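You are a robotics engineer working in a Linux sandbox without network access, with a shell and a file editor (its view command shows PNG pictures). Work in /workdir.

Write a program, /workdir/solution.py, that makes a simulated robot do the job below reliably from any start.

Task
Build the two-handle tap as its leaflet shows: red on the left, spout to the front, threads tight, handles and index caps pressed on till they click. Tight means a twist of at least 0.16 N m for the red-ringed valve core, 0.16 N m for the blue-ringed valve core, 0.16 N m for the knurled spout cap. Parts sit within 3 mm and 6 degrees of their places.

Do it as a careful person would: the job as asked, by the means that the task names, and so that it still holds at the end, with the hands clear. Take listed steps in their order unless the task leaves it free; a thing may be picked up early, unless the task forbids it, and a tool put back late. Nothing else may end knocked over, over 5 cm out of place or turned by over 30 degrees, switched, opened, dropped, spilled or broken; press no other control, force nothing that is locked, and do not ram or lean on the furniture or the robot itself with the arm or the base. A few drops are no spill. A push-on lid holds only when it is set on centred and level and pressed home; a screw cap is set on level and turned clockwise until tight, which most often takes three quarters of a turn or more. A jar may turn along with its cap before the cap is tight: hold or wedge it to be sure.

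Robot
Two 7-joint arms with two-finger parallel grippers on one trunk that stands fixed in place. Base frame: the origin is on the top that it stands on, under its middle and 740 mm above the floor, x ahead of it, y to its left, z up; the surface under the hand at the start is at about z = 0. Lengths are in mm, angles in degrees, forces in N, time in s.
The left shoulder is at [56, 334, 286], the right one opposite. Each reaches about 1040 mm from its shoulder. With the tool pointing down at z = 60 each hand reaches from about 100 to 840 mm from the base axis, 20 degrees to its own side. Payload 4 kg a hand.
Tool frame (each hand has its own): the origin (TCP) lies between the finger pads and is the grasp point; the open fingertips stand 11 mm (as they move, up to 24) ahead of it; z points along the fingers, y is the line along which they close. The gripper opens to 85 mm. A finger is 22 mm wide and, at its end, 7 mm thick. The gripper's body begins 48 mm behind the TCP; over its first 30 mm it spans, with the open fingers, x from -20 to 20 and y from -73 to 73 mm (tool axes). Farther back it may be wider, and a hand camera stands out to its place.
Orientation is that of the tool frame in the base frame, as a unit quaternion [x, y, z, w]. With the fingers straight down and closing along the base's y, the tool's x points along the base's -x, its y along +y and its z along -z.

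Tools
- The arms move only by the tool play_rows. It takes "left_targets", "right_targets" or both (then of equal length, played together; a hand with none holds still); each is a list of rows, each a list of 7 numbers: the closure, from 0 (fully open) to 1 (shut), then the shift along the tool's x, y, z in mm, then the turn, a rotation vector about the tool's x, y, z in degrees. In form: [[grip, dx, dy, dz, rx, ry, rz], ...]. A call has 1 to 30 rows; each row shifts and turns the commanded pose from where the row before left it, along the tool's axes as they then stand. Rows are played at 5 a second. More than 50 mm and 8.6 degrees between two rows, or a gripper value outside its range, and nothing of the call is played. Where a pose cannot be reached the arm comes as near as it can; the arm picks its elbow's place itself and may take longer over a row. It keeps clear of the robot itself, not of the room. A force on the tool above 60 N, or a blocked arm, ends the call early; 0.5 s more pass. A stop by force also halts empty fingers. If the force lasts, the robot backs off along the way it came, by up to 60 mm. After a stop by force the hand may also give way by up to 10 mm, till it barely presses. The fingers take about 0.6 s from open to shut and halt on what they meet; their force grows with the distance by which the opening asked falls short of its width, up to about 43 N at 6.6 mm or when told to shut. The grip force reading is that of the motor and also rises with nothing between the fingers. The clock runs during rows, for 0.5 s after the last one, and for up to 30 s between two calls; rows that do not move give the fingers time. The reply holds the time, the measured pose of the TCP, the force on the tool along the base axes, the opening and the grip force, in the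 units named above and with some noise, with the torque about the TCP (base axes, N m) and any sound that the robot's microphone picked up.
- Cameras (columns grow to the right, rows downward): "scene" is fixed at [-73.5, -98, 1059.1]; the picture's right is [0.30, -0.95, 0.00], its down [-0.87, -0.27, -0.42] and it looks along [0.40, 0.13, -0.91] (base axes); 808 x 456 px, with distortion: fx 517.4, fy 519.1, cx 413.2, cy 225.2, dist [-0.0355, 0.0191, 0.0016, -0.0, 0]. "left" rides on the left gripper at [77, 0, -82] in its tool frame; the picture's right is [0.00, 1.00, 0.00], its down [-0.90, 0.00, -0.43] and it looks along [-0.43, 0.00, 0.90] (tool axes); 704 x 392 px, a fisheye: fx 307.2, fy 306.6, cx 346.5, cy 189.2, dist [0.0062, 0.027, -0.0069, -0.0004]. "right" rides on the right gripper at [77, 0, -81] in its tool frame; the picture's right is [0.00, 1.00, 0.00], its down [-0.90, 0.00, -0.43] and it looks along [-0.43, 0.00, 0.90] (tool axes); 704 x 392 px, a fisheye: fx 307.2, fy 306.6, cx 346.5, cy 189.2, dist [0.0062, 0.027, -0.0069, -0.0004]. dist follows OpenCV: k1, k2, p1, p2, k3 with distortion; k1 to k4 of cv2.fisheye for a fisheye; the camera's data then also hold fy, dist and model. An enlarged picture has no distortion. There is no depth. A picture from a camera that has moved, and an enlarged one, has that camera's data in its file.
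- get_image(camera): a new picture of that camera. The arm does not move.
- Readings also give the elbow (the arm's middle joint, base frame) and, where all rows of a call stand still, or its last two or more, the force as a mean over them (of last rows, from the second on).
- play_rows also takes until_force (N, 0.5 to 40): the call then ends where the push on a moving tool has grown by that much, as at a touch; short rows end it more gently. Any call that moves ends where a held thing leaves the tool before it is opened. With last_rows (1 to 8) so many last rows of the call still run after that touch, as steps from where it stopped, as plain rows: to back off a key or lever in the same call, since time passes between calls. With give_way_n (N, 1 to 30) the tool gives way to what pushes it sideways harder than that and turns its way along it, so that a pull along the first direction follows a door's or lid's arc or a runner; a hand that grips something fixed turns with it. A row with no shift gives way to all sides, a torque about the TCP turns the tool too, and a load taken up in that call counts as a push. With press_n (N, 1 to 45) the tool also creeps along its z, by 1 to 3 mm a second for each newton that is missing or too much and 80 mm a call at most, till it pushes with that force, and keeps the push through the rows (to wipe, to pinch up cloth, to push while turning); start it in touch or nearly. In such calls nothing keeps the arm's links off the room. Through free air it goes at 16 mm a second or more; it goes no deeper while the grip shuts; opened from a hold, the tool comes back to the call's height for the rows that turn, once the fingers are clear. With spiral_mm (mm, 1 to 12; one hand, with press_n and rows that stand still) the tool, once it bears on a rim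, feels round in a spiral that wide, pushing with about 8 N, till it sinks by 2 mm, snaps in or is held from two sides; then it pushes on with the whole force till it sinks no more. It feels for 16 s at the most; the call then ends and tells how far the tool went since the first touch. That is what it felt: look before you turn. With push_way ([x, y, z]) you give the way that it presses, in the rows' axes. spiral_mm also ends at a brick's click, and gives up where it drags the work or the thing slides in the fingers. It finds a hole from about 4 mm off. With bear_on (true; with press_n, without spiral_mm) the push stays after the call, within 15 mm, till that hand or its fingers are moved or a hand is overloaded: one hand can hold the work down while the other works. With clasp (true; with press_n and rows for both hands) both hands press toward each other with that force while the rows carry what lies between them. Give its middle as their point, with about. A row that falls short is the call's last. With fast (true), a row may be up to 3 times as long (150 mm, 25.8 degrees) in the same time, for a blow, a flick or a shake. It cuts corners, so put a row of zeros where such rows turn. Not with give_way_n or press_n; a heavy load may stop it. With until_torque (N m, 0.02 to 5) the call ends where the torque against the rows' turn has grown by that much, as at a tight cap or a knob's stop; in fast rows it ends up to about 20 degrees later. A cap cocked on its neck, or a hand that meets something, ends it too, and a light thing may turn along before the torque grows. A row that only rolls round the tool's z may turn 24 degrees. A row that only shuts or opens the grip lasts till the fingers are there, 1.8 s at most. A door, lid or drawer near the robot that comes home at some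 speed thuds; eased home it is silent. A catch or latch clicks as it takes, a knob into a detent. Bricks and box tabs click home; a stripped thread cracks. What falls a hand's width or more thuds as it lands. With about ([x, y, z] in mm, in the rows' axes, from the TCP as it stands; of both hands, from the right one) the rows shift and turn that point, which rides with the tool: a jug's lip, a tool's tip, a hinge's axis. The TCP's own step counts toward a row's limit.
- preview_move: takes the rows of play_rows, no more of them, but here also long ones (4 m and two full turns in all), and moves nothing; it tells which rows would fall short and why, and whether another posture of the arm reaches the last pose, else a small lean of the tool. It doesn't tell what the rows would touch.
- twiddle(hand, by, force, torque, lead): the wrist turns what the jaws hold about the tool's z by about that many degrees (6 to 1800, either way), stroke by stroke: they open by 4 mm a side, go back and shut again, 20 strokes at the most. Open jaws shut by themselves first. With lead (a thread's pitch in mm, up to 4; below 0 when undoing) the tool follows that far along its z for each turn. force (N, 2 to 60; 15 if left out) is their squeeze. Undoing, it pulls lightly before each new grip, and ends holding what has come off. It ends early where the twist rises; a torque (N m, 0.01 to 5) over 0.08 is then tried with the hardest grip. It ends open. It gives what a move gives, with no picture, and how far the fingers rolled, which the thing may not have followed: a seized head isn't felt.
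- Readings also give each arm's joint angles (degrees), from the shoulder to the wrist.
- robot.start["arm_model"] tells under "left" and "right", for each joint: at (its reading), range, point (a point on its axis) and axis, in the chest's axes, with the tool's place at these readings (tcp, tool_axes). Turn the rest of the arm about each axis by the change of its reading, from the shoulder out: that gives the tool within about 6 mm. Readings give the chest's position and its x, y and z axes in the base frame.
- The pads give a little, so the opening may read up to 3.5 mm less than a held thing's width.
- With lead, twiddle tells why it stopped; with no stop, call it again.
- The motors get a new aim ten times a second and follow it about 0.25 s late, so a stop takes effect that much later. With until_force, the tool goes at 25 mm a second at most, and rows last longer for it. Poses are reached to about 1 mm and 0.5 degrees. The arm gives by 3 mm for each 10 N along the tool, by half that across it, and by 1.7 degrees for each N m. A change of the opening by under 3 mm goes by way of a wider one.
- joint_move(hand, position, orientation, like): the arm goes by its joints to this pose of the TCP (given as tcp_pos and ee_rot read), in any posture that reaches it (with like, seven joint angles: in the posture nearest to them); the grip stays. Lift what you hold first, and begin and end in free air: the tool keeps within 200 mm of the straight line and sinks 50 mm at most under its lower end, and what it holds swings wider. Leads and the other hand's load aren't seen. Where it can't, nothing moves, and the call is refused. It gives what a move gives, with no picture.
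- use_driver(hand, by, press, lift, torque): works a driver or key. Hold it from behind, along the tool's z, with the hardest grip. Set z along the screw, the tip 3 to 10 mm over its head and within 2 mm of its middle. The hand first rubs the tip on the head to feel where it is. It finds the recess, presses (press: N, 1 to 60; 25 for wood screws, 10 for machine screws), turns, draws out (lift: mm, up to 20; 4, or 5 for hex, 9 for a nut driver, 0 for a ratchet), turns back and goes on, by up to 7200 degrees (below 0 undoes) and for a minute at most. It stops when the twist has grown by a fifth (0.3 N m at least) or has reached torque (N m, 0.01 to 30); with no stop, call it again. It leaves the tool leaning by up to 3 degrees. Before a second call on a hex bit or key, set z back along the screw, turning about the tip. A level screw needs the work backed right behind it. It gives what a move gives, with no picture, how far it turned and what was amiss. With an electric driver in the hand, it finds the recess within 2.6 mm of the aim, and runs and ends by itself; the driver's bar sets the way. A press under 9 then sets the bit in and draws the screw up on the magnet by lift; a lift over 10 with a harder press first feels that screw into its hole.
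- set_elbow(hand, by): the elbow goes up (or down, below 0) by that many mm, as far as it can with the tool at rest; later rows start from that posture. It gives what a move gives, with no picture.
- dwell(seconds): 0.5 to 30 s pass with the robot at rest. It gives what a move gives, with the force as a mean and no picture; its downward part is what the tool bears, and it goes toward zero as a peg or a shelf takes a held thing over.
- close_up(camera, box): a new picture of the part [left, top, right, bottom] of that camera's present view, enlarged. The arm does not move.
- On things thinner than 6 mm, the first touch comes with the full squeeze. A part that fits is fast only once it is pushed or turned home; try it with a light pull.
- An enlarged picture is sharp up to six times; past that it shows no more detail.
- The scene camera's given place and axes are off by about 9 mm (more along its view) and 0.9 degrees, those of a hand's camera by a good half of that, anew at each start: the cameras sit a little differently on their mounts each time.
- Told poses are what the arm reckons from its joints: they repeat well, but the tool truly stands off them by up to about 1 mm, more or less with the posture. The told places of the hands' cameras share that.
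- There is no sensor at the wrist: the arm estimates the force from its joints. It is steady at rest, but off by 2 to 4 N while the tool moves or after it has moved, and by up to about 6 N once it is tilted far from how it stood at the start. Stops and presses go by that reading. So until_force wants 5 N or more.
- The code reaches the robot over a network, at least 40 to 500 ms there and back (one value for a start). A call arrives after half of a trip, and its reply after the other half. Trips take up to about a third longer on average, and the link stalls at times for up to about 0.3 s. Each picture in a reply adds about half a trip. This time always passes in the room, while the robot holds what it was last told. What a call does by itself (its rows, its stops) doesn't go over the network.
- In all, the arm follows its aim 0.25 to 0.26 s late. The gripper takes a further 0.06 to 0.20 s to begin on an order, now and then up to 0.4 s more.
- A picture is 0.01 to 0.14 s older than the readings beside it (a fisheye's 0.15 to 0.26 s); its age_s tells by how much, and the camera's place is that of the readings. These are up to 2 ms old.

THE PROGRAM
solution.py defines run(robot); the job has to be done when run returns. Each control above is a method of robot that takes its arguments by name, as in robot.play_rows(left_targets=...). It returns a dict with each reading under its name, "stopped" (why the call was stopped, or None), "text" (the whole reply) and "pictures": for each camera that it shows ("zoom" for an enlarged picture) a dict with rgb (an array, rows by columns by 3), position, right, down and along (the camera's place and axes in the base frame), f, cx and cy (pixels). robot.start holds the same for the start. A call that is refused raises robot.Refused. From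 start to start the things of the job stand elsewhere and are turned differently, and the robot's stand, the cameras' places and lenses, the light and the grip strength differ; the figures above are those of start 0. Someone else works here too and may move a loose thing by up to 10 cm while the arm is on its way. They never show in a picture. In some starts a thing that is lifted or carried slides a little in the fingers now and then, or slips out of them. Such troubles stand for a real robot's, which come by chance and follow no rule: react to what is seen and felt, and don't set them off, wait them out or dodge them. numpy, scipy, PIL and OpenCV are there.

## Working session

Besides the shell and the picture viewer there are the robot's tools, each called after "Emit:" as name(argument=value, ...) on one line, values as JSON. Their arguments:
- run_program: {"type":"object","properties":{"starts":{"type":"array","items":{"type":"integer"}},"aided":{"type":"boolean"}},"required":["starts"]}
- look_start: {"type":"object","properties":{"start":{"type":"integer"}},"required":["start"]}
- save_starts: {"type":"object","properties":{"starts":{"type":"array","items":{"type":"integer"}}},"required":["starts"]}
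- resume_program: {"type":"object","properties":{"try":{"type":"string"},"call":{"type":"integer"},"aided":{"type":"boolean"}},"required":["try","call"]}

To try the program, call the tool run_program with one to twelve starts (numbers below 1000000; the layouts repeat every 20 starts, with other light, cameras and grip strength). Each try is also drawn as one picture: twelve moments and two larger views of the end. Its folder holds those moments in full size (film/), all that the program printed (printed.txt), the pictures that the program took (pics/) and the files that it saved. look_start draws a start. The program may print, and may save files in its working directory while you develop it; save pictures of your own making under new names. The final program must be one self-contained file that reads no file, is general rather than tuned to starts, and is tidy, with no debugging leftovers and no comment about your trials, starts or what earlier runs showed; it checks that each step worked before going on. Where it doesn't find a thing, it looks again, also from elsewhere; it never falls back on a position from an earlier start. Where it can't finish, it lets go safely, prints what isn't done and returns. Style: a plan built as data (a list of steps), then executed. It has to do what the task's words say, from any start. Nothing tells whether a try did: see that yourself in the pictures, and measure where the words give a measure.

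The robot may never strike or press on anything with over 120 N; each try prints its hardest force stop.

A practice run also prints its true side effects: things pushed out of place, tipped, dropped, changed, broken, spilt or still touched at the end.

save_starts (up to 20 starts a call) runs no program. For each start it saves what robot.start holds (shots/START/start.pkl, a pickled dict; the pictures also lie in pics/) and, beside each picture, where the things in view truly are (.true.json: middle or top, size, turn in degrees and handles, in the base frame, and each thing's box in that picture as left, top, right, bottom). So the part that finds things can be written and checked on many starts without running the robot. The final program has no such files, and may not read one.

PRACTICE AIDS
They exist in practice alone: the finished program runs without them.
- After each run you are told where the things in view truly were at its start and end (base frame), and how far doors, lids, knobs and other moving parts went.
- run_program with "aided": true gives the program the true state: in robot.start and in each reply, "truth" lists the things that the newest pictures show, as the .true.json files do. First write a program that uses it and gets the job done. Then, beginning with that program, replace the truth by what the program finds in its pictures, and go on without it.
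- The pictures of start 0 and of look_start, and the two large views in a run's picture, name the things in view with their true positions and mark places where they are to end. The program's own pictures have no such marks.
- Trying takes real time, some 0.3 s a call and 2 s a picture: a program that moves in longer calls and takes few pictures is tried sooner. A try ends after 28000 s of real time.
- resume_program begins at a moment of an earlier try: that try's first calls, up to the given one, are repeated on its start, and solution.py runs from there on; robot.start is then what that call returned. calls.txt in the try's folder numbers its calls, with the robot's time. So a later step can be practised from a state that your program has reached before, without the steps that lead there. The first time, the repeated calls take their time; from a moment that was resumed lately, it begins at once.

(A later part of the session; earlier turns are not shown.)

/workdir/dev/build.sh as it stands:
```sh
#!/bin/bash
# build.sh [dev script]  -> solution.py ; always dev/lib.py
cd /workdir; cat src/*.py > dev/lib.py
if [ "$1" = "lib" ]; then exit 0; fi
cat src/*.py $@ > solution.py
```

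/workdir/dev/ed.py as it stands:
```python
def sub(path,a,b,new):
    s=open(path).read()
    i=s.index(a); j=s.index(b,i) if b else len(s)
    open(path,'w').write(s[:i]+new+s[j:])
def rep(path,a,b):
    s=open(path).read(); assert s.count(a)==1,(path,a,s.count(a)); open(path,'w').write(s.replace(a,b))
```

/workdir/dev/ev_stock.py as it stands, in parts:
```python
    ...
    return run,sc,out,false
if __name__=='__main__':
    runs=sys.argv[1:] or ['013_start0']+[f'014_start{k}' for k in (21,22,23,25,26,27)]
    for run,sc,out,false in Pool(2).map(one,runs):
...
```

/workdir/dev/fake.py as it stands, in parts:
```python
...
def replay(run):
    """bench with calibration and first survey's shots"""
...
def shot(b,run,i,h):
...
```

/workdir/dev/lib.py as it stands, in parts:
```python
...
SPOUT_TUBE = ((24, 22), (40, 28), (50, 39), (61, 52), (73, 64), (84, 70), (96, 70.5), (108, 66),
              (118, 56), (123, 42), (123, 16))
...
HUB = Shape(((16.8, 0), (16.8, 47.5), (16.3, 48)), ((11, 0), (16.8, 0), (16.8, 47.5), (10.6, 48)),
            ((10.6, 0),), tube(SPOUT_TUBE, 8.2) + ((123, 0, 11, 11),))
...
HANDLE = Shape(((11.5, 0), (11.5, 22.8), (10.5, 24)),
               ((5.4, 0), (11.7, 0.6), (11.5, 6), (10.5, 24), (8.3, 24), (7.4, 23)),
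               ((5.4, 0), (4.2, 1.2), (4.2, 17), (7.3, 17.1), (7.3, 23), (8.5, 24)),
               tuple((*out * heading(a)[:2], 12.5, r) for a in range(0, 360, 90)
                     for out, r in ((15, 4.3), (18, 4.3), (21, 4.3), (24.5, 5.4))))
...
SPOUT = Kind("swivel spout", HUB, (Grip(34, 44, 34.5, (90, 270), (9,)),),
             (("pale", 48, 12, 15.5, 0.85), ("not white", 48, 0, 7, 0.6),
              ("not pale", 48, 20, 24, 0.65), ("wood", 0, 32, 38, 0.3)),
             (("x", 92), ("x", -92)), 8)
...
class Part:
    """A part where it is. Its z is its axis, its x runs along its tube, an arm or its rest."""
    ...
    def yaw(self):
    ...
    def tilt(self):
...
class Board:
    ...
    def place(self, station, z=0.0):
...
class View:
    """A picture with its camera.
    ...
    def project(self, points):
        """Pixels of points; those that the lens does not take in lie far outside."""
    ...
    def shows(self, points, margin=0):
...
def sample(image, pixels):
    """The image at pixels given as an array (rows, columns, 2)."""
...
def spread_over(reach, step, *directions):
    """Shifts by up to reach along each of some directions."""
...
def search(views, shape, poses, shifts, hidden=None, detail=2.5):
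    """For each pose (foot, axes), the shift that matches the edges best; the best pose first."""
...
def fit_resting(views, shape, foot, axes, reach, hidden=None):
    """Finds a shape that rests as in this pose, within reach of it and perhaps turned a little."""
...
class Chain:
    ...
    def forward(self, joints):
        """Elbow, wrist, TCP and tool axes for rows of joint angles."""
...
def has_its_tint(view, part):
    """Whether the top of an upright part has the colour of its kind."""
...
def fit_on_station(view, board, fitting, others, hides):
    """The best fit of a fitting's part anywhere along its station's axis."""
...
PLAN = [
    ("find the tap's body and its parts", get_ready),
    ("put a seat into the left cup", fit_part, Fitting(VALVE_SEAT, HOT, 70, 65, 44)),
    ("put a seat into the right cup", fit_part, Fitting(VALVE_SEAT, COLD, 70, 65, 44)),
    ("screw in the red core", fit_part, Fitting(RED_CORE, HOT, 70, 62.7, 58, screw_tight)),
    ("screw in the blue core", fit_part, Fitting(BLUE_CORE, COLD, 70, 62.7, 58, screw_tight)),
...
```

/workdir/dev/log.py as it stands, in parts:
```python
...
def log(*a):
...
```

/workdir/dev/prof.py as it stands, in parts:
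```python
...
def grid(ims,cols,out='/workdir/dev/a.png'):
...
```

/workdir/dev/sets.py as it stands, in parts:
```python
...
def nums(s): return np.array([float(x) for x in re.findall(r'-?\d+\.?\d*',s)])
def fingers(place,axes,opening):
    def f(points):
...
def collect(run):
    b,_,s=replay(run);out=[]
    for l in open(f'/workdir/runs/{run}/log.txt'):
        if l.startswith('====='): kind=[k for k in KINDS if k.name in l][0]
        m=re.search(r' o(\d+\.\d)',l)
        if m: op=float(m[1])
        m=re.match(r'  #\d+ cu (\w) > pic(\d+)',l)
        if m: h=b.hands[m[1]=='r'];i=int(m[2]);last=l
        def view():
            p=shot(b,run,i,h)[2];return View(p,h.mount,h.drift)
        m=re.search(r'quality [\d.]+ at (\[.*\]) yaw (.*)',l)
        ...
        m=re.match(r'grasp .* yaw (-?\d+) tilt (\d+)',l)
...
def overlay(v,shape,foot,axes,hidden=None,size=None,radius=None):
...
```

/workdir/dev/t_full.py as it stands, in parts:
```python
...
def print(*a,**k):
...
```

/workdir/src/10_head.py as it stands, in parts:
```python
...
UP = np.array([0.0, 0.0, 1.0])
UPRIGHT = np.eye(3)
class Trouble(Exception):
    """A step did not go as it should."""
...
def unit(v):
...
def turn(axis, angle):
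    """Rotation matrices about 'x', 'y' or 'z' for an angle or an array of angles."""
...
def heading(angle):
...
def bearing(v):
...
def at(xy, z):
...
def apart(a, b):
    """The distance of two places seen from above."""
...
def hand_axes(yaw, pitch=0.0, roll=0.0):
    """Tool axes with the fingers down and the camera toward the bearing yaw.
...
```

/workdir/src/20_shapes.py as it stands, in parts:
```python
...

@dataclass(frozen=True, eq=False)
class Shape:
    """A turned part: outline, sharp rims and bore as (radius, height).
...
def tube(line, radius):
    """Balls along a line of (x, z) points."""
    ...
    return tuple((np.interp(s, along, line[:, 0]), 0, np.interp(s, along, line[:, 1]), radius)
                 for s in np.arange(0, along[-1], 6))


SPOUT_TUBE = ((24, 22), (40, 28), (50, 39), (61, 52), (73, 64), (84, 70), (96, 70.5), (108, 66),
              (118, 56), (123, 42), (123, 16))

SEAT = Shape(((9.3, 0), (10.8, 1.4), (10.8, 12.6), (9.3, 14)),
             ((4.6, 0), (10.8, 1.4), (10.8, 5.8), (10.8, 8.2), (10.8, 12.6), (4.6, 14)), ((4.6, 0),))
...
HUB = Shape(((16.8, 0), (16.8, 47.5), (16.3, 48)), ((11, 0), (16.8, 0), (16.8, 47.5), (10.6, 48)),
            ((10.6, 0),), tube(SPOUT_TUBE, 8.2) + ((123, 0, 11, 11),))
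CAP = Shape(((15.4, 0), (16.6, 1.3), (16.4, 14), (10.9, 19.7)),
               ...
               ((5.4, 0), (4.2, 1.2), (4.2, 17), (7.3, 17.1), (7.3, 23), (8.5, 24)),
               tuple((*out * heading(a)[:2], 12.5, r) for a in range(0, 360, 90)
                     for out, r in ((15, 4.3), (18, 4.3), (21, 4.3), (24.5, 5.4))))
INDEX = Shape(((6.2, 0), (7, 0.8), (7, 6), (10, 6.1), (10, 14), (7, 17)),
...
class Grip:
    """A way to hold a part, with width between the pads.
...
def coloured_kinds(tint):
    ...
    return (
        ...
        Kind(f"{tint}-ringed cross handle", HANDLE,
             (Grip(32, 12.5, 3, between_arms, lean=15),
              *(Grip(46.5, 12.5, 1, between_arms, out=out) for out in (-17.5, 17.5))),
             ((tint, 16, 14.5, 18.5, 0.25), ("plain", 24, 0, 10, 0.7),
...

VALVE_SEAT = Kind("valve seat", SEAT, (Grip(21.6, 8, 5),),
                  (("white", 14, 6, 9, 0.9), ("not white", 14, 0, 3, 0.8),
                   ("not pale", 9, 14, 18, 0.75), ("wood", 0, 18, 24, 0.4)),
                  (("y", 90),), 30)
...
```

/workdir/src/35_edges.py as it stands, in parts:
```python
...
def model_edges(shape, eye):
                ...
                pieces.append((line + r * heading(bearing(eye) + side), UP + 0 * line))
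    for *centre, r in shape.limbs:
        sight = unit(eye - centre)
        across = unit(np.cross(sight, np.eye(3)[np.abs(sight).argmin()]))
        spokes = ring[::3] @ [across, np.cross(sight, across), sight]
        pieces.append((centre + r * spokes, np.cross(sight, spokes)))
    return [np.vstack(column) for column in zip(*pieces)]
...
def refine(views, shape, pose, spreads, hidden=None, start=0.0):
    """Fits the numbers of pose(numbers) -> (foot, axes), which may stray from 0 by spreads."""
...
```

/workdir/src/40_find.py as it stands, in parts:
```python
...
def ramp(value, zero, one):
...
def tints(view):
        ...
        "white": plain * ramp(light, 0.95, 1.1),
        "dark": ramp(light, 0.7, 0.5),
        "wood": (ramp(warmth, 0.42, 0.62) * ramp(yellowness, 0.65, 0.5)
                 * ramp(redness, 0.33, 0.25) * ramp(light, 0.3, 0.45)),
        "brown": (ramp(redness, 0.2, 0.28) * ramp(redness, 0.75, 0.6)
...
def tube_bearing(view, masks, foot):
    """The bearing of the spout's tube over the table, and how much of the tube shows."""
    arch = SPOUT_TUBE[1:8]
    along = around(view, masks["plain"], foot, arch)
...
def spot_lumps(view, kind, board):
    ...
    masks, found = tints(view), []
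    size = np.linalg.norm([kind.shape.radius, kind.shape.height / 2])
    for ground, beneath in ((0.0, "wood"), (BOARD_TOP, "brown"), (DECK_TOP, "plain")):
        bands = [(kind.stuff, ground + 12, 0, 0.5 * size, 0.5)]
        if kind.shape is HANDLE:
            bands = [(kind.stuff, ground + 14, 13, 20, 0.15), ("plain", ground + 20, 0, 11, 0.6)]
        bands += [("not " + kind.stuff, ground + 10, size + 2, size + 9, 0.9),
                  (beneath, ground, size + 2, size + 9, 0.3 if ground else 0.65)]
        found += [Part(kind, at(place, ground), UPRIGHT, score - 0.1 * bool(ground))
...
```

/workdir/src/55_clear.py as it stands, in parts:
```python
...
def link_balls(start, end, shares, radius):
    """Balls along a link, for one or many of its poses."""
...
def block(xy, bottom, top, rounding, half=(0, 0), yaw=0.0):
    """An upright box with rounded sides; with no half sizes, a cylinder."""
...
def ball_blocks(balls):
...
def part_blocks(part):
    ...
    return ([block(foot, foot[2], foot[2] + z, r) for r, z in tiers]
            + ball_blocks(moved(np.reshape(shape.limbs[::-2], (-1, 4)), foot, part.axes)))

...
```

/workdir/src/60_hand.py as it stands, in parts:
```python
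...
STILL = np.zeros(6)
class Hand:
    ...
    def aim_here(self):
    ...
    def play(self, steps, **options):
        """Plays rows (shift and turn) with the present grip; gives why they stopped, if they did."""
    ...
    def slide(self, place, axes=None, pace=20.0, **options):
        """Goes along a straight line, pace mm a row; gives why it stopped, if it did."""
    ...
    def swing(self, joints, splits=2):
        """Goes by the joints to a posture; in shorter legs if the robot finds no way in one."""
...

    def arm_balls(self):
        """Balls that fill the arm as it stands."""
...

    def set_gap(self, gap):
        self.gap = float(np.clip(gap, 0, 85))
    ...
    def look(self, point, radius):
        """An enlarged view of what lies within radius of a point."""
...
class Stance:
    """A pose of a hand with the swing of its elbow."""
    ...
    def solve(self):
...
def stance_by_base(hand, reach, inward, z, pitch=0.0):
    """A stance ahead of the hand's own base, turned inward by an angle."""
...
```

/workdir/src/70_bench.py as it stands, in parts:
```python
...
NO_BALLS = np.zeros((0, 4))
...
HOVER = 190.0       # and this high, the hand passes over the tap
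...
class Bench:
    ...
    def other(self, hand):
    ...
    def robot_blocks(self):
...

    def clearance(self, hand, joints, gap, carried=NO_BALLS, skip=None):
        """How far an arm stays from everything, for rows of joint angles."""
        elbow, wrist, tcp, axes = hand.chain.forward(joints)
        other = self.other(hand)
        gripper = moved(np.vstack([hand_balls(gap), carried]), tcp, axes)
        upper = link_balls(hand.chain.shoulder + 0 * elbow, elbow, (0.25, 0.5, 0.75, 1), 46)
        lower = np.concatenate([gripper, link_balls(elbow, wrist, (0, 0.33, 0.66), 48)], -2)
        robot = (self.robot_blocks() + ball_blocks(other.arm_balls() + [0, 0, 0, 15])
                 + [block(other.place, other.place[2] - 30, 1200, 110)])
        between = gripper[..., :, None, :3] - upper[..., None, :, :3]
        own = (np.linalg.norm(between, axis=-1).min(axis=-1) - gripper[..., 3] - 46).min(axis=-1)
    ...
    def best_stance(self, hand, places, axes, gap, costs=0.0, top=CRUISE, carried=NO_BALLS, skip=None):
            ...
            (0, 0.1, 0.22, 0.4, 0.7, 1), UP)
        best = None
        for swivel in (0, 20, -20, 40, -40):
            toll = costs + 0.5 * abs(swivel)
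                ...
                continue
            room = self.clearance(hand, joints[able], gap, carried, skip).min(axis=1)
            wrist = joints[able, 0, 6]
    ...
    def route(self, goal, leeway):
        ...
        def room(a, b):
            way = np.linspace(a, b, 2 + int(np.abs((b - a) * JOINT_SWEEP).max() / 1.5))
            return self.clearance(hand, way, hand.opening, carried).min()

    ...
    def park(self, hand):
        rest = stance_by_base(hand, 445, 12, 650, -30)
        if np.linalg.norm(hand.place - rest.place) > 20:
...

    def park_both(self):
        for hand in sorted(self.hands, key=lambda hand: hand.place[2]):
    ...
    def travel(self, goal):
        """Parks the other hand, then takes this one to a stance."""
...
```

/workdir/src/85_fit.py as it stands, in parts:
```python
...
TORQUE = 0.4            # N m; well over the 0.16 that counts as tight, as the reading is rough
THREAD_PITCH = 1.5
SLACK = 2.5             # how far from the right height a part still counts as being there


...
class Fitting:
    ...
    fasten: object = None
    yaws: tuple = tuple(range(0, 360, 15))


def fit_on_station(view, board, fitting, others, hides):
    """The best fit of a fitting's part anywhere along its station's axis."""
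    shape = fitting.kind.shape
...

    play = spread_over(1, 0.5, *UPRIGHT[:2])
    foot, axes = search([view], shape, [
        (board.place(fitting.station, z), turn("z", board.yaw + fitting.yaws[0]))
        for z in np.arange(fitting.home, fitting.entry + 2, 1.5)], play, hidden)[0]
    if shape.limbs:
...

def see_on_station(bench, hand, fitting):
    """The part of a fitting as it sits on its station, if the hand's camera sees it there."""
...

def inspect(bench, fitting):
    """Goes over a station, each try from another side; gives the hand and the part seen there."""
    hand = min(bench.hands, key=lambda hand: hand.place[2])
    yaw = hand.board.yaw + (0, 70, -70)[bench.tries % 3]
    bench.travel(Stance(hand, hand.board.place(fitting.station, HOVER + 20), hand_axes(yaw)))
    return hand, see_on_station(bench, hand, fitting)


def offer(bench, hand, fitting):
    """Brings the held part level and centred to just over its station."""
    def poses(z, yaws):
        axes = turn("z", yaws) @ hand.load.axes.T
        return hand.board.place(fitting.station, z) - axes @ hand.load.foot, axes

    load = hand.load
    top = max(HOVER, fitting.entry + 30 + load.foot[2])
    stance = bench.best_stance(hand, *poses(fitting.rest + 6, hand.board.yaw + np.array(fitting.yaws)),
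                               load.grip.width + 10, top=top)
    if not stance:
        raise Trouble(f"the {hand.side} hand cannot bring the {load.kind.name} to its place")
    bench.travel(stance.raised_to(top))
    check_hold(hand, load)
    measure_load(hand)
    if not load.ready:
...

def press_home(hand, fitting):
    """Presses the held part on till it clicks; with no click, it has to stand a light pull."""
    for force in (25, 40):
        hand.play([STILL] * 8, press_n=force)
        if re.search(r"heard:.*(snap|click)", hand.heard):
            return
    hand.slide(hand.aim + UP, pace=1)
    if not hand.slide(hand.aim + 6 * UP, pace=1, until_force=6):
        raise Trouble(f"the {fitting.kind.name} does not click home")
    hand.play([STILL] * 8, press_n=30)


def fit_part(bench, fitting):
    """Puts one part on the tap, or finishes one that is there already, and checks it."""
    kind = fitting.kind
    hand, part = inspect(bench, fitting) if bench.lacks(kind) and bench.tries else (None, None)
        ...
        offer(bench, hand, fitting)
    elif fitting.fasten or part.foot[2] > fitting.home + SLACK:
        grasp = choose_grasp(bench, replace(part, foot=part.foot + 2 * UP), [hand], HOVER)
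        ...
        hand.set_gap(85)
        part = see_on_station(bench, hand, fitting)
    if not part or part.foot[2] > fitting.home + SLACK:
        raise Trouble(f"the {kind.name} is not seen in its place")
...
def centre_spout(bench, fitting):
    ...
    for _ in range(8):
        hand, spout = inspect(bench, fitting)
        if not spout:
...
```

View /workdir/dev/a.png

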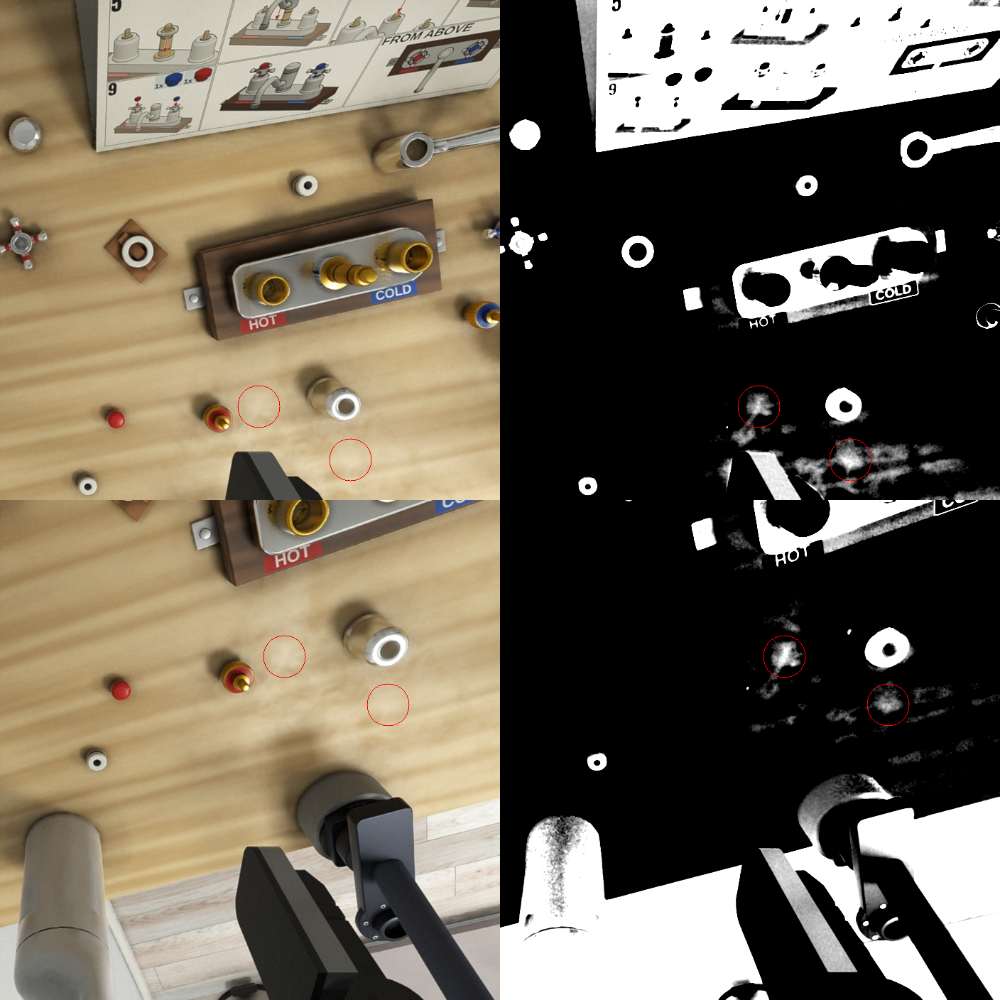

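```bash
cd /workdir && cat > dev/st.py <<'E'
"""samples from t_full logs"""
import sys,re,time; sys.path.insert(0,'/workdir/dev')
from sets import *
TITLES={s[0]:s for s in PLAN}
def samples(run):
    b,_,s=replay(run);out=[];done=[];cur=None
    for l in open(f'/workdir/runs/{run}/log.txt'):
        if l.startswith('====='):
            if cur and cur[1] is fit_part: done.append(cur[2])
            cur=TITLES.get(re.sub(r' cpu\d+\s*','',l[6:]))
        m=re.search(r' o(\d+\.\d)',l)
        if m: op=float(m[1])
        m=re.match(r'  #\d+ cu (\w) > pic(\d+)',l)
        if m: h=b.hands[m[1]=='r'];i=int(m[2])
        m=re.match(r'   (fit_on_station|look_closely) .*(\[.*\]) yaw(-?\d+) tilt(\d+)',l)
        if m and m[4]=='0':
            v=View(shot(b,run,i,h)[2],h.mount,h.drift)
            fitted=[Part(f.kind,h.board.place(f.station,f.home),turn('z',h.board.yaw+f.yaws[0])) for f in done]
            out.append(dict(what=m[1][:3],f=cur[2],v=v,i=i,foot=nums(m[2]),axes=turn('z',float(m[3])),hides=fingers(h.place.copy(),h.axes.copy(),op),board=h.board,fitted=fitted,run=run))
    return out
E
python - <<'E'
import sys; sys.path.insert(0,'/workdir/dev')
from st import *
S=samples('018_start26')
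sp=[x for x in S if x['f'].kind is SPOUT];ha=[x for x in S if x['f'].kind.shape is HANDLE]
print([(x['what'],x['i']) for x in sp],[(x['what'],x['i']) for x in ha])
ims=[overlay(x['v'],HUB,x['foot'],x['axes'],x['hides'],size=500) for x in (sp[1],sp[2],sp[6])]
ims+=[overlay(x['v'],HANDLE,x['foot'],x['axes'],x['hides'],size=500,radius=36) for x in (ha[4],ha[5],ha[6])]
grid(ims,3)
E
```

```text
[('loo', 77), ('loo', 78), ('fit', 80), ('fit', 81), ('fit', 82), ('fit', 135), ('fit', 136), ('fit', 137), ('fit', 138), ('fit', 139), ('fit', 140)] [('loo', 98), ('loo', 99), ('fit', 101), ('loo', 102), ('loo', 103), ('fit', 105), ('fit', 106), ('loo', 108), ('loo', 109), ('fit', 111), ('fit', 112), ('loo', 114), ('loo', 115), ('fit', 117), ('fit', 118), ('loo', 120), ('loo', 121), ('fit', 123)]
```

View /workdir/dev/a.png

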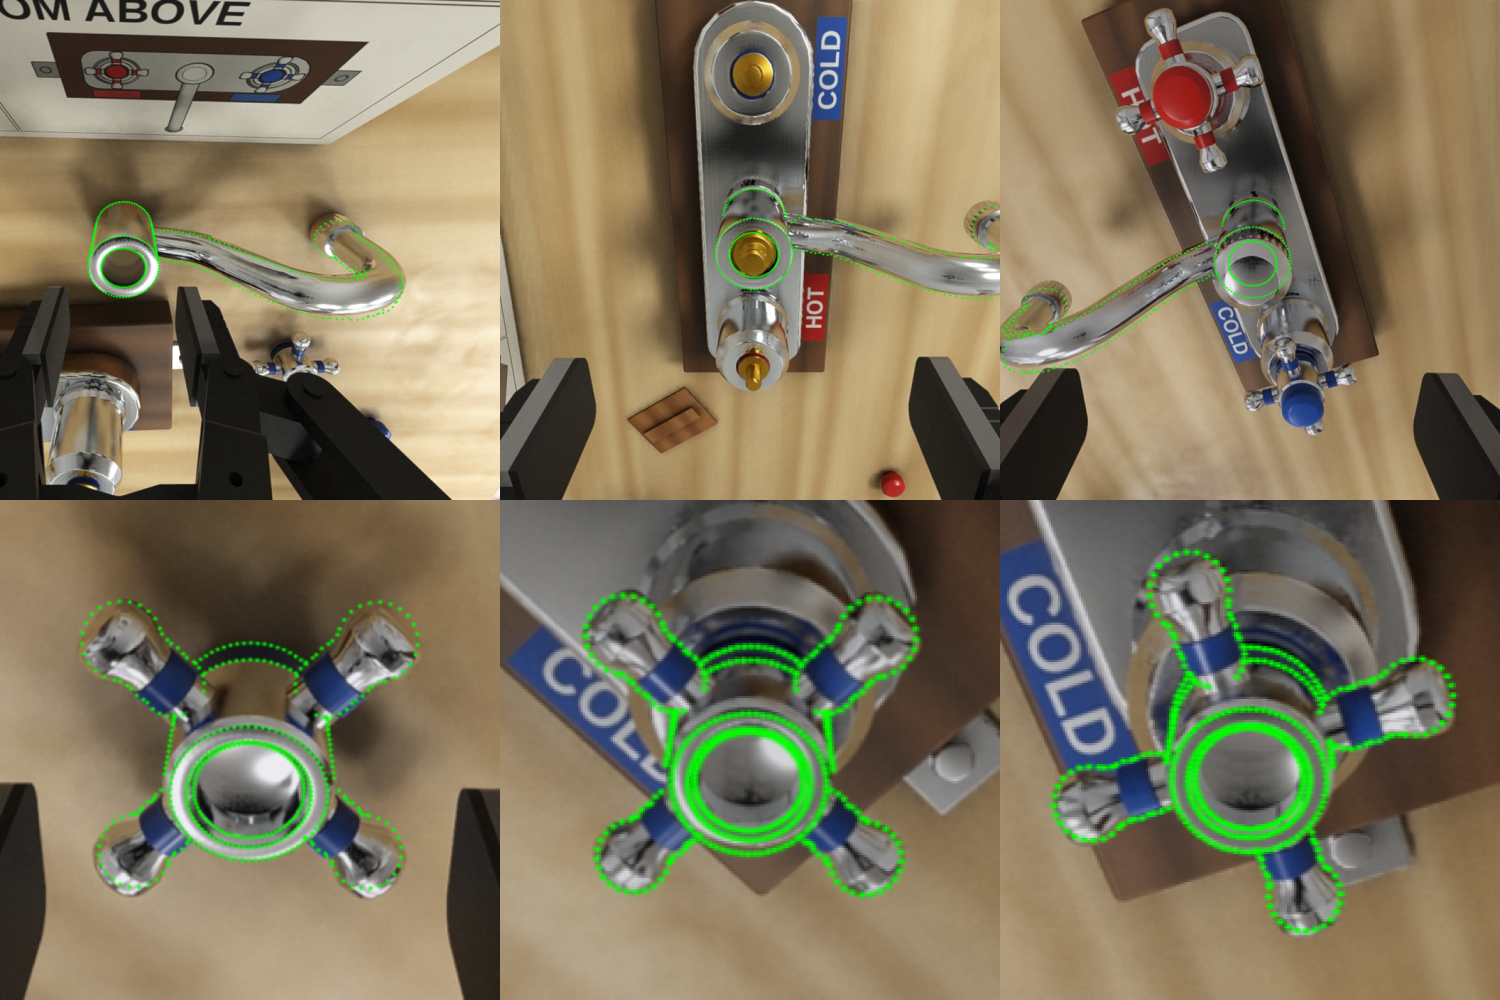

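```bash
cd /workdir && python - <<'E'
import sys; sys.path.insert(0,'/workdir/dev')
from st import *
S=samples('018_start26')
sp=[x for x in S if x['f'].kind is SPOUT][:8]
for x in sp:
    if x['what']=='fit': x['foot']=x['board'].place(0,57)
for run in ['013_start0','014_start22']:
  for kind,v,foot,axes,hid,what,tool in collect(run):
    if kind is SPOUT and what=='table':
        f=fit_resting([v],kind.shape,foot,axes,7);sp.append(dict(v=v,foot=f.foot,axes=f.axes,hides=None))
from scipy.interpolate import CubicSpline
def line(P):
    c=CubicSpline(np.arange(len(P)),P);u=np.linspace(0,len(P)-1,90);p=c(u);return np.c_[p[:,0],0*u,p[:,1]],unit(np.c_[c(u,1)[:,0],0*u,c(u,1)[:,1]])
def edges(x,P,r,dy):
    A=turn('z',dy)@x['axes'];c,t=line(P);c=x['foot']+c@A.T;t=t@A.T;s=unit(c-x['v'].origin);n=np.cross(s,t);ok=np.linalg.norm(n,axis=1)>.45;n=unit(n)
    return np.vstack([c+r*n,c-r*n]),np.vstack([n,-n]),np.r_[ok,ok]
P0=np.array(SPOUT_TUBE,float);T=unit(np.gradient(P0,axis=0));N=T[:,::-1]*[1,-1]
q=np.zeros(len(P0)+1+len(sp));K=len(P0)
for win in (2,1.5,1,.8,.6):
    obs=[]
    for k,x in enumerate(sp):
        p,n,ok=edges(x,P0+N*q[:K,None],8.2+q[K],q[K+1+k]);st=np.arange(-win,win+.01,.05)
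        px=x['v'].project(p[:,None]+n[:,None]*st[:,None]);L=sample(x['v'].rgb,px).astype(float)
        g=np.linalg.norm(ndimage.gaussian_filter1d(L,4,axis=1,order=1),axis=2);bi=g.argmax(1)
        ok&=x['v'].shows(p,8)&(g.max(1)>.6)&(bi>2)&(bi<len(st)-3)
        t=np.gradient(x['v'].project(p),axis=0);nn=unit(t[:,::-1]*[1,-1]);ok[[89,90]]=False
        obs.append((ok,px[np.arange(len(p)),bi],nn))
    def res(q): return np.concatenate([((x['v'].project(edges(x,P0+N*q[:K,None],8.2+q[K],q[K+1+k])[0])-o[1])*o[2]).sum(1)[o[0]] for k,(x,o) in enumerate(zip(sp,obs))]+[q[:K]*.3,q[K+1:]*1])
    q=least_squares(res,q,loss='cauchy',f_scale=.6).x;print(win,(abs(res(q))<.8).mean().round(2),len(res(q)))
print((P0+N*q[:K,None]).round(1).tolist(),8.2+q[K],[round(float(bearing(x['axes'][:,0])+d),1) for x,d in zip(sp,q[K+1:])],sp[2]['board'].yaw)
E
```

```text
2 0.43 1440
1.5 0.5 1454
1 0.61 1436
0.8 0.69 1427
0.6 0.83 1412
[[24.5, 20.7], [40.8, 26.8], [51.6, 37.6], [62.3, 50.8], [73.8, 63.0], [84.7, 67.4], [95.4, 67.1], [106.9, 64.3], [118.3, 56.2], [123.9, 42.1], [123.9, 16.0]] 8.371166747787761 [-93.5, -93.5, 180.3, 179.1, 179.8, 179.5, -179.0, -179.9, -88.6, -89.6] 0.0678572285593622
```

```bash
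cd /workdir && python - <<'E'
import sys; sys.path.insert(0,'dev')
from ed import *
sub('src/20_shapes.py','SPOUT_TUBE = ','SEAT = Shape','''SPOUT_TUBE = ((19, 20), (25, 20.7), (33, 22.8), (41, 27), (51.6, 37.6), (62.3, 50.8), (68, 57.8),
              (73.8, 63), (84.7, 67.4), (95.4, 67.3), (107, 64.3), (118.3, 56.2), (124, 42), (124, 16))

''')
rep('src/20_shapes.py','tube(SPOUT_TUBE, 8.2) + ((123, 0, 11, 11),)','tube(SPOUT_TUBE, 8.4) + ((124, 0, 11, 11),)')
rep('src/20_shapes.py','np.arange(0, along[-1], 6)','np.arange(0, along[-1], 5)')
sub('src/35_edges.py','    for *centre, r in shape.limbs:\n        sight','        pieces.append((centre','''    for (*centre, r), following in zip(shape.limbs, shape.limbs[1:] + shape.limbs[:1]):
        sight, onward = unit(eye - centre), np.subtract(following[:3], centre)
        across = unit(np.cross(sight, onward))
        is_end = np.linalg.norm(onward) > 12
        spokes = ring[::3 if is_end else 36] @ [across, np.cross(sight, across), sight]
''')
E
dev/build.sh lib; python - <<'E'
import sys; sys.path.insert(0,'/workdir/dev')
from st import *
S=samples('018_start26')
ha=[x for x in S if x['f'].kind.shape is HANDLE][:11]
for x in ha:
    if x['what']=='fit': x['foot']=x['board'].place(x['f'].station,90)
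def mk(p):
    az,ko,kr,ar,r1,r2,z2,r3,r4,r5,z5,r0=p
    return Shape(((r0, 0), (r0, 22.8), (10.5, 24)),((5.4, 0), (r1, 0.6), (r2, z2), (r3, 24), (r4, 24), (r5, z5)),HANDLE.bore,
      tuple((*out * heading(a)[:2], az, r) for a in range(0, 360, 90) for out, r in ((15, ar), (18, ar), (21, ar), (ko, kr))))
def Q(p):
    sh=mk(p);return np.array([refine([x['v']],sh,lambda n:(x['foot']+at(n,0),turn('z',n[2])@x['axes']),(10,10,10),x['hides']).quality for x in ha])
p=np.array([12.5,24.5,5.4,4.3,11.7,11.5,6,10.5,8.3,7.4,23,11.5]);best=Q(p).mean();print(Q(p))
st=np.array([.7,.4,.25,.2,.25,.25,.7,.25,.25,.2,.5,.25])
for rnd in range(2):
  for k in range(len(p)):
    for d in (1,-1):
        while True:
            q=p.copy();q[k]+=d*st[k];v=Q(q).mean()
            if v>best+.002: best,p=v,q
            else: break
  print(p,Q(p))
for x in S:
    if x['f'].kind is SPOUT:
        t=time.process_time()
        f=fit_resting([x['v']],HUB,x['foot'],x['axes'],7,x['hides']) if x['what']=='loo' else fit_on_station(x['v'],x['board'],x['f'],[p for p in x['fitted'] if p.kind is not SPOUT],x['hides'])
        print(x['i'],f.foot,bearing(f.axes[:,0]).round(1),round(f.quality,2),round(time.process_time()-t,1))
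E
```

```text
[0.74 0.72 0.6  0.7  0.68 0.6  0.63 0.71 0.71 0.61 0.66]
[13.9 24.5  5.4  4.1 11.7 11.5  6.  10.5  8.3  7.4 23.  11.5] [0.77 0.77 0.67 0.77 0.75 0.66 0.66 0.73 0.74 0.65 0.68]
[13.9 24.5  5.4  4.1 11.7 11.5  6.  10.5  8.3  7.4 23.  11.5] [0.77 0.77 0.67 0.77 0.75 0.66 0.66 0.73 0.74 0.65 0.68]
77 [ 458.52 -146.89    0.  ] -93.4 0.67 0.2
78 [ 458.66 -146.85    0.  ] -93.5 0.61 0.1
80 [354.74 -49.39  56.51] 180.0 0.67 2.3
81 [354.87 -49.4   55.92] 179.5 0.63 2.7
82 [355.46 -49.44  57.74] 179.7 0.68 2.8
135 [355.57 -50.39  59.65] 179.5 0.56 2.9
136 [355.44 -50.4   55.92] 179.4 0.66 2.5
137 [355.45 -50.22  55.35] 179.8 0.53 3.3
138 [355.81 -50.4   59.97] 179.5 0.6 3.3
139 [355.23 -50.89  55.96] 179.1 0.33 3.5
140 [355.47 -50.02  55.42] -180.0 0.56 2.7
```

```bash
cd /workdir && python - <<'E'
import sys; sys.path.insert(0,'dev')
from ed import *
rep('src/20_shapes.py','heading(a)[:2], 12.5, r)','heading(a)[:2], 14, r)')
rep('src/20_shapes.py','((15, 4.3), (18, 4.3), (21, 4.3), (24.5, 5.4))','((13, 4.1), (15.5, 4.1), (18, 4.1), (20.5, 4.1), (24.5, 5.4))')
rep('src/20_shapes.py','Grip(32, 12.5, 3, between','Grip(31.5, 14, 4, between')
rep('src/20_shapes.py','Grip(46.5, 12.5, 1,','Grip(46, 14, 1,')
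rep('src/55_clear.py','shape.limbs[::-2]','shape.limbs')
rep('src/40_find.py','SPOUT_TUBE[1:8]','SPOUT_TUBE[3:11]')
rep('src/40_find.py','''        "dark": ramp(light, 0.7, 0.5),
''','''        "dark": ramp(light, 0.7, 0.5),
        "sharp": ramp(cv2.morphologyEx(b, cv2.MORPH_GRADIENT, np.ones((3, 3))), 0.12, 0.24),
''')
rep('src/40_find.py','''        bands = [(kind.stuff, ground + 12, 0, 0.5 * size, 0.5)]''','''        bands = [(kind.stuff, ground + 12, 0, 0.7 * size, 0.3)]''')
rep('src/40_find.py','''        bands += [("not " + kind.stuff, ground + 10, size + 2, size + 9, 0.9),
''','''        bands += [("sharp", ground + 10, 0, size + 2, 0.1),
                  ("not " + kind.stuff, ground + 10, size + 2, size + 9, 0.9),
''')
rep('src/40_find.py','size = np.linalg.norm([kind.shape.radius, kind.shape.height / 2])','size = np.hypot(kind.shape.radius, kind.shape.height / 2) + 8 * (kind.shape is HANDLE)')
# other arm parked
sub('src/60_hand.py','    def arm_balls','    def set_gap','''    def arm_blocks(self, joints):
        """Blocks that hold the arm in a posture, with room to spare."""
        elbow, wrist, tcp, _ = self.chain.forward(joints)
        links = ((self.chain.shoulder, elbow, 1), (elbow, wrist, 1), (wrist, tcp, 0.6))
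        balls = np.vstack([link_balls(a, b, np.linspace(0, end, 7), 63) for a, b, end in links])
        return ball_blocks(balls) + [block(tcp, tcp[2] - 30, 1200, 110)]

''')
rep('src/60_hand.py','''@dataclass
class Load''','''def parked(hand):
    return stance_by_base(hand, 445, 12, 650, -30)


@dataclass
class Load''')
rep('src/70_bench.py','''    def clearance(self, hand, joints, gap, carried=NO_BALLS, skip=None):''','''    def clearance(self, hand, joints, other_joints, gap, carried, skip=None):''')
rep('src/70_bench.py','''        other = self.other(hand)
        gripper''','''        gripper''')
sub('src/70_bench.py','        robot = (self.robot_blocks()','        between =','''        robot = self.robot_blocks() + self.other(hand).arm_blocks(other_joints)
''')
rep('src/70_bench.py','''        best = None
        for swivel''','''        best, other_joints = None, parked(self.other(hand)).solve()[0]
        for swivel''')
rep('src/70_bench.py','joints[able], gap, carried, skip)','joints[able], other_joints, gap, carried, skip)')
rep('src/70_bench.py','self.clearance(hand, way, hand.opening, carried)','self.clearance(hand, way, self.other(hand).joints, hand.opening, carried)')
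sub('src/70_bench.py','        rest = stance_by_base(hand, 445','    def park_both','''        if np.linalg.norm(hand.place - parked(hand).place) > 20:
            self.swing(parked(hand), leeway=3)

''')
sub('src/85_fit.py','def see_on_station','def offer','''def inspect(bench, fitting):
    """Looks for a fitting's part on its station, from more sides unless it is seen to be home.

    Gives the hand that looked and the part, if it is there.
    """
    kind, seen = fitting.kind, []
    hand = min(bench.hands, key=lambda hand: hand.place[2])
    over = hand.board.place(fitting.station, HOVER + 10)
    others = [part for part in bench.fitted if part.kind is not kind]
    for side in (0, 70, -70):
        if side or apart(hand.place, over) > 10:
            bench.travel(Stance(hand, over, hand_axes(hand.board.yaw + side + 10 * bench.tries)))
        view = hand.look(at(over, fitting.home + kind.shape.height), 90)
        fit = fit_on_station(view, hand.board, fitting, others, hand.hides)
        part = Part(kind, fit.foot, fit.axes, fit.quality)
        if fit.quality > 0.42 and has_its_tint(view, part):
            if fitting.is_home(part):
                return hand, part
            seen.append(part)
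    return hand, max(seen, key=lambda part: part.score, default=None)


''')
rep('src/85_fit.py','''    yaws: tuple = tuple(range(0, 360, 15))
''','''    yaws: tuple = tuple(range(0, 360, 15))

    def is_home(self, part):
        return part is not None and part.foot[2] < self.home + SLACK
''')
rep('src/85_fit.py','elif fitting.fasten or part.foot[2] > fitting.home + SLACK:','elif fitting.fasten or not fitting.is_home(part):')
rep('src/85_fit.py','''        part = see_on_station(bench, hand, fitting)
    if not part or part.foot[2] > fitting.home + SLACK:''','''        _, part = inspect(bench, fitting)
    if not fitting.is_home(part):''')
rep('src/85_fit.py','hand, spout = inspect(bench, fitting)','hand, spout = inspect(bench, replace(fitting, entry=fitting.home))')
rep('src/85_fit.py','np.arange(fitting.home, fitting.entry + 2, 1.5)','np.arange(fitting.home, fitting.entry + 1, 1.0)')
rep('src/85_fit.py','spread_over(1, 0.5, *UPRIGHT[:2])','spread_over(0.5, 0.5, *UPRIGHT[:2])')
sub('src/85_fit.py','def press_home','def fit_part','''def press_home(hand, fitting):
    """Presses the held part on till it clicks; with no click, it has to stand a light pull."""
    def clicks(force):
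        hand.play([STILL] * 8, press_n=force)
        hand.play([(0, 0, -ARM_GIVE * force, 0, 0, 0)])
        hand.aim_here()
        return re.search(r"heard:.*(snap|click)", hand.heard)

    if not (clicks(25) or clicks(35)):
        fast = hand.slide(hand.aim + 5 * UP, pace=1, until_force=5)
        if not (clicks(25) or fast):
            raise Trouble(f"the {fitting.kind.name} does not click home")


''')
rep('src/85_fit.py','''THREAD_PITCH = 1.5
''','''THREAD_PITCH = 1.5
ARM_GIVE = 0.3          # mm for each N of push along the tool
''')
E
dev/build.sh dev/log.py dev/t_full.py
cat > dev/ev_station.py <<'E'
import sys; sys.path.insert(0,'/workdir/dev')
from st import *
from multiprocessing import Pool
F=[s[2] for s in PLAN if s[1] is fit_part]
def one(run):
    out=[]
    S=[x for x in samples(run) if x['what']=='fit']
    for x in S:
        T=json.loads(open(f'/workdir/runs/{run}/truths.txt').readlines()[x['i']])[2]
        f=x['f'];later=[g for g in F[F.index(f)+1:] if g.station==f.station][:1]
        if len(x['fitted'])>12: later=[];f=replace(f,entry=f.home)
        here=not T or any(t['name']==f.kind.name and apart(t['centre'],x['board'].place(f.station))<(65 if f.kind is SPOUT else 5) and t['centre'][2]>45 for t in T)
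        if f.kind is VALVE_SEAT: here=x['foot'][2]<50
        for g,present,others in [(f,here,x['fitted'])]+[(g,False,x['fitted']+[Part(f.kind,x['board'].place(f.station,f.home),x['axes'])]) for g in later if here]:
            r=fit_on_station(x['v'],x['board'],g,[p for p in others if p.kind is not g.kind],x['hides'])
            out.append((g.kind.name.split()[-1]+str(g.kind.shape.height),present,r.quality,r.foot[2]-g.home,has_its_tint(x['v'],Part(g.kind,r.foot,r.axes)),run,x['i']))
    return out
if __name__=='__main__':
    R=sum(Pool(2).map(one,sys.argv[1:]),[])
    for n in sorted({r[0] for r in R}):
        for pr in (True,False):
            A=np.array([r[2:5] for r in R if r[0]==n and r[1]==pr],float)
            if len(A): print(n,pr,len(A),'q',np.percentile(A[:,0],[0,10,50,100]),'dz',np.percentile(A[:,1],[0,50,100]),'tint',A[:,2].mean().round(2))
E
OMP_NUM_THREADS=1 python dev/ev_station.py 018_start26
```

```text
cap17 True 2 q [0.68 0.68 0.7  0.71] dz [-0.12  0.02  0.15] tint 1.0
cap17 False 8 q [0.29 0.29 0.32 0.38] dz [-2.34 -1.74 -1.03] tint 0.0
cap19.7 True 1 q [0.74 0.74 0.74 0.74] dz [-0.63 -0.63 -0.63] tint 1.0
cap19.7 False 4 q [0.23 0.24 0.26 0.29] dz [-0.27  0.31  0.72] tint 0.0
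core45.6 True 2 q [0.7  0.71 0.76 0.82] dz [0.04 0.29 0.55] tint 1.0
core45.6 False 2 q [0.21 0.21 0.23 0.25] dz [ 0.3   5.5  10.69] tint 0.0
handle24 True 8 q [0.6  0.61 0.65 0.67] dz [-0.73 -0.26  0.21] tint 1.0
handle24 False 2 q [0.16 0.17 0.19 0.21] dz [-0.14  0.13  0.4 ] tint 0.0
ring5 True 1 q [0.59 0.59 0.59 0.59] dz [-2.05 -2.05 -2.05] tint 1.0
seat14 True 2 q [0.33 0.39 0.62 0.9 ] dz [-1.16  5.9  12.96] tint 1.0
seat14 False 1 q [0.39 0.39 0.39 0.39] dz [13.04 13.04 13.04] tint 0.0
shroud44 True 2 q [0.65 0.66 0.69 0.73] dz [-0.4  -0.06  0.28] tint 1.0
shroud44 False 3 q [0.15 0.15 0.18 0.23] dz [-0.15  1.01  2.5 ] tint 0.0
spout48 True 9 q [0.33 0.49 0.63 0.69] dz [-1.65 -1.04  1.14] tint 1.0
spout48 False 1 q [0.21 0.21 0.21 0.21] dz [-0.01 -0.01 -0.01] tint 1.0
```

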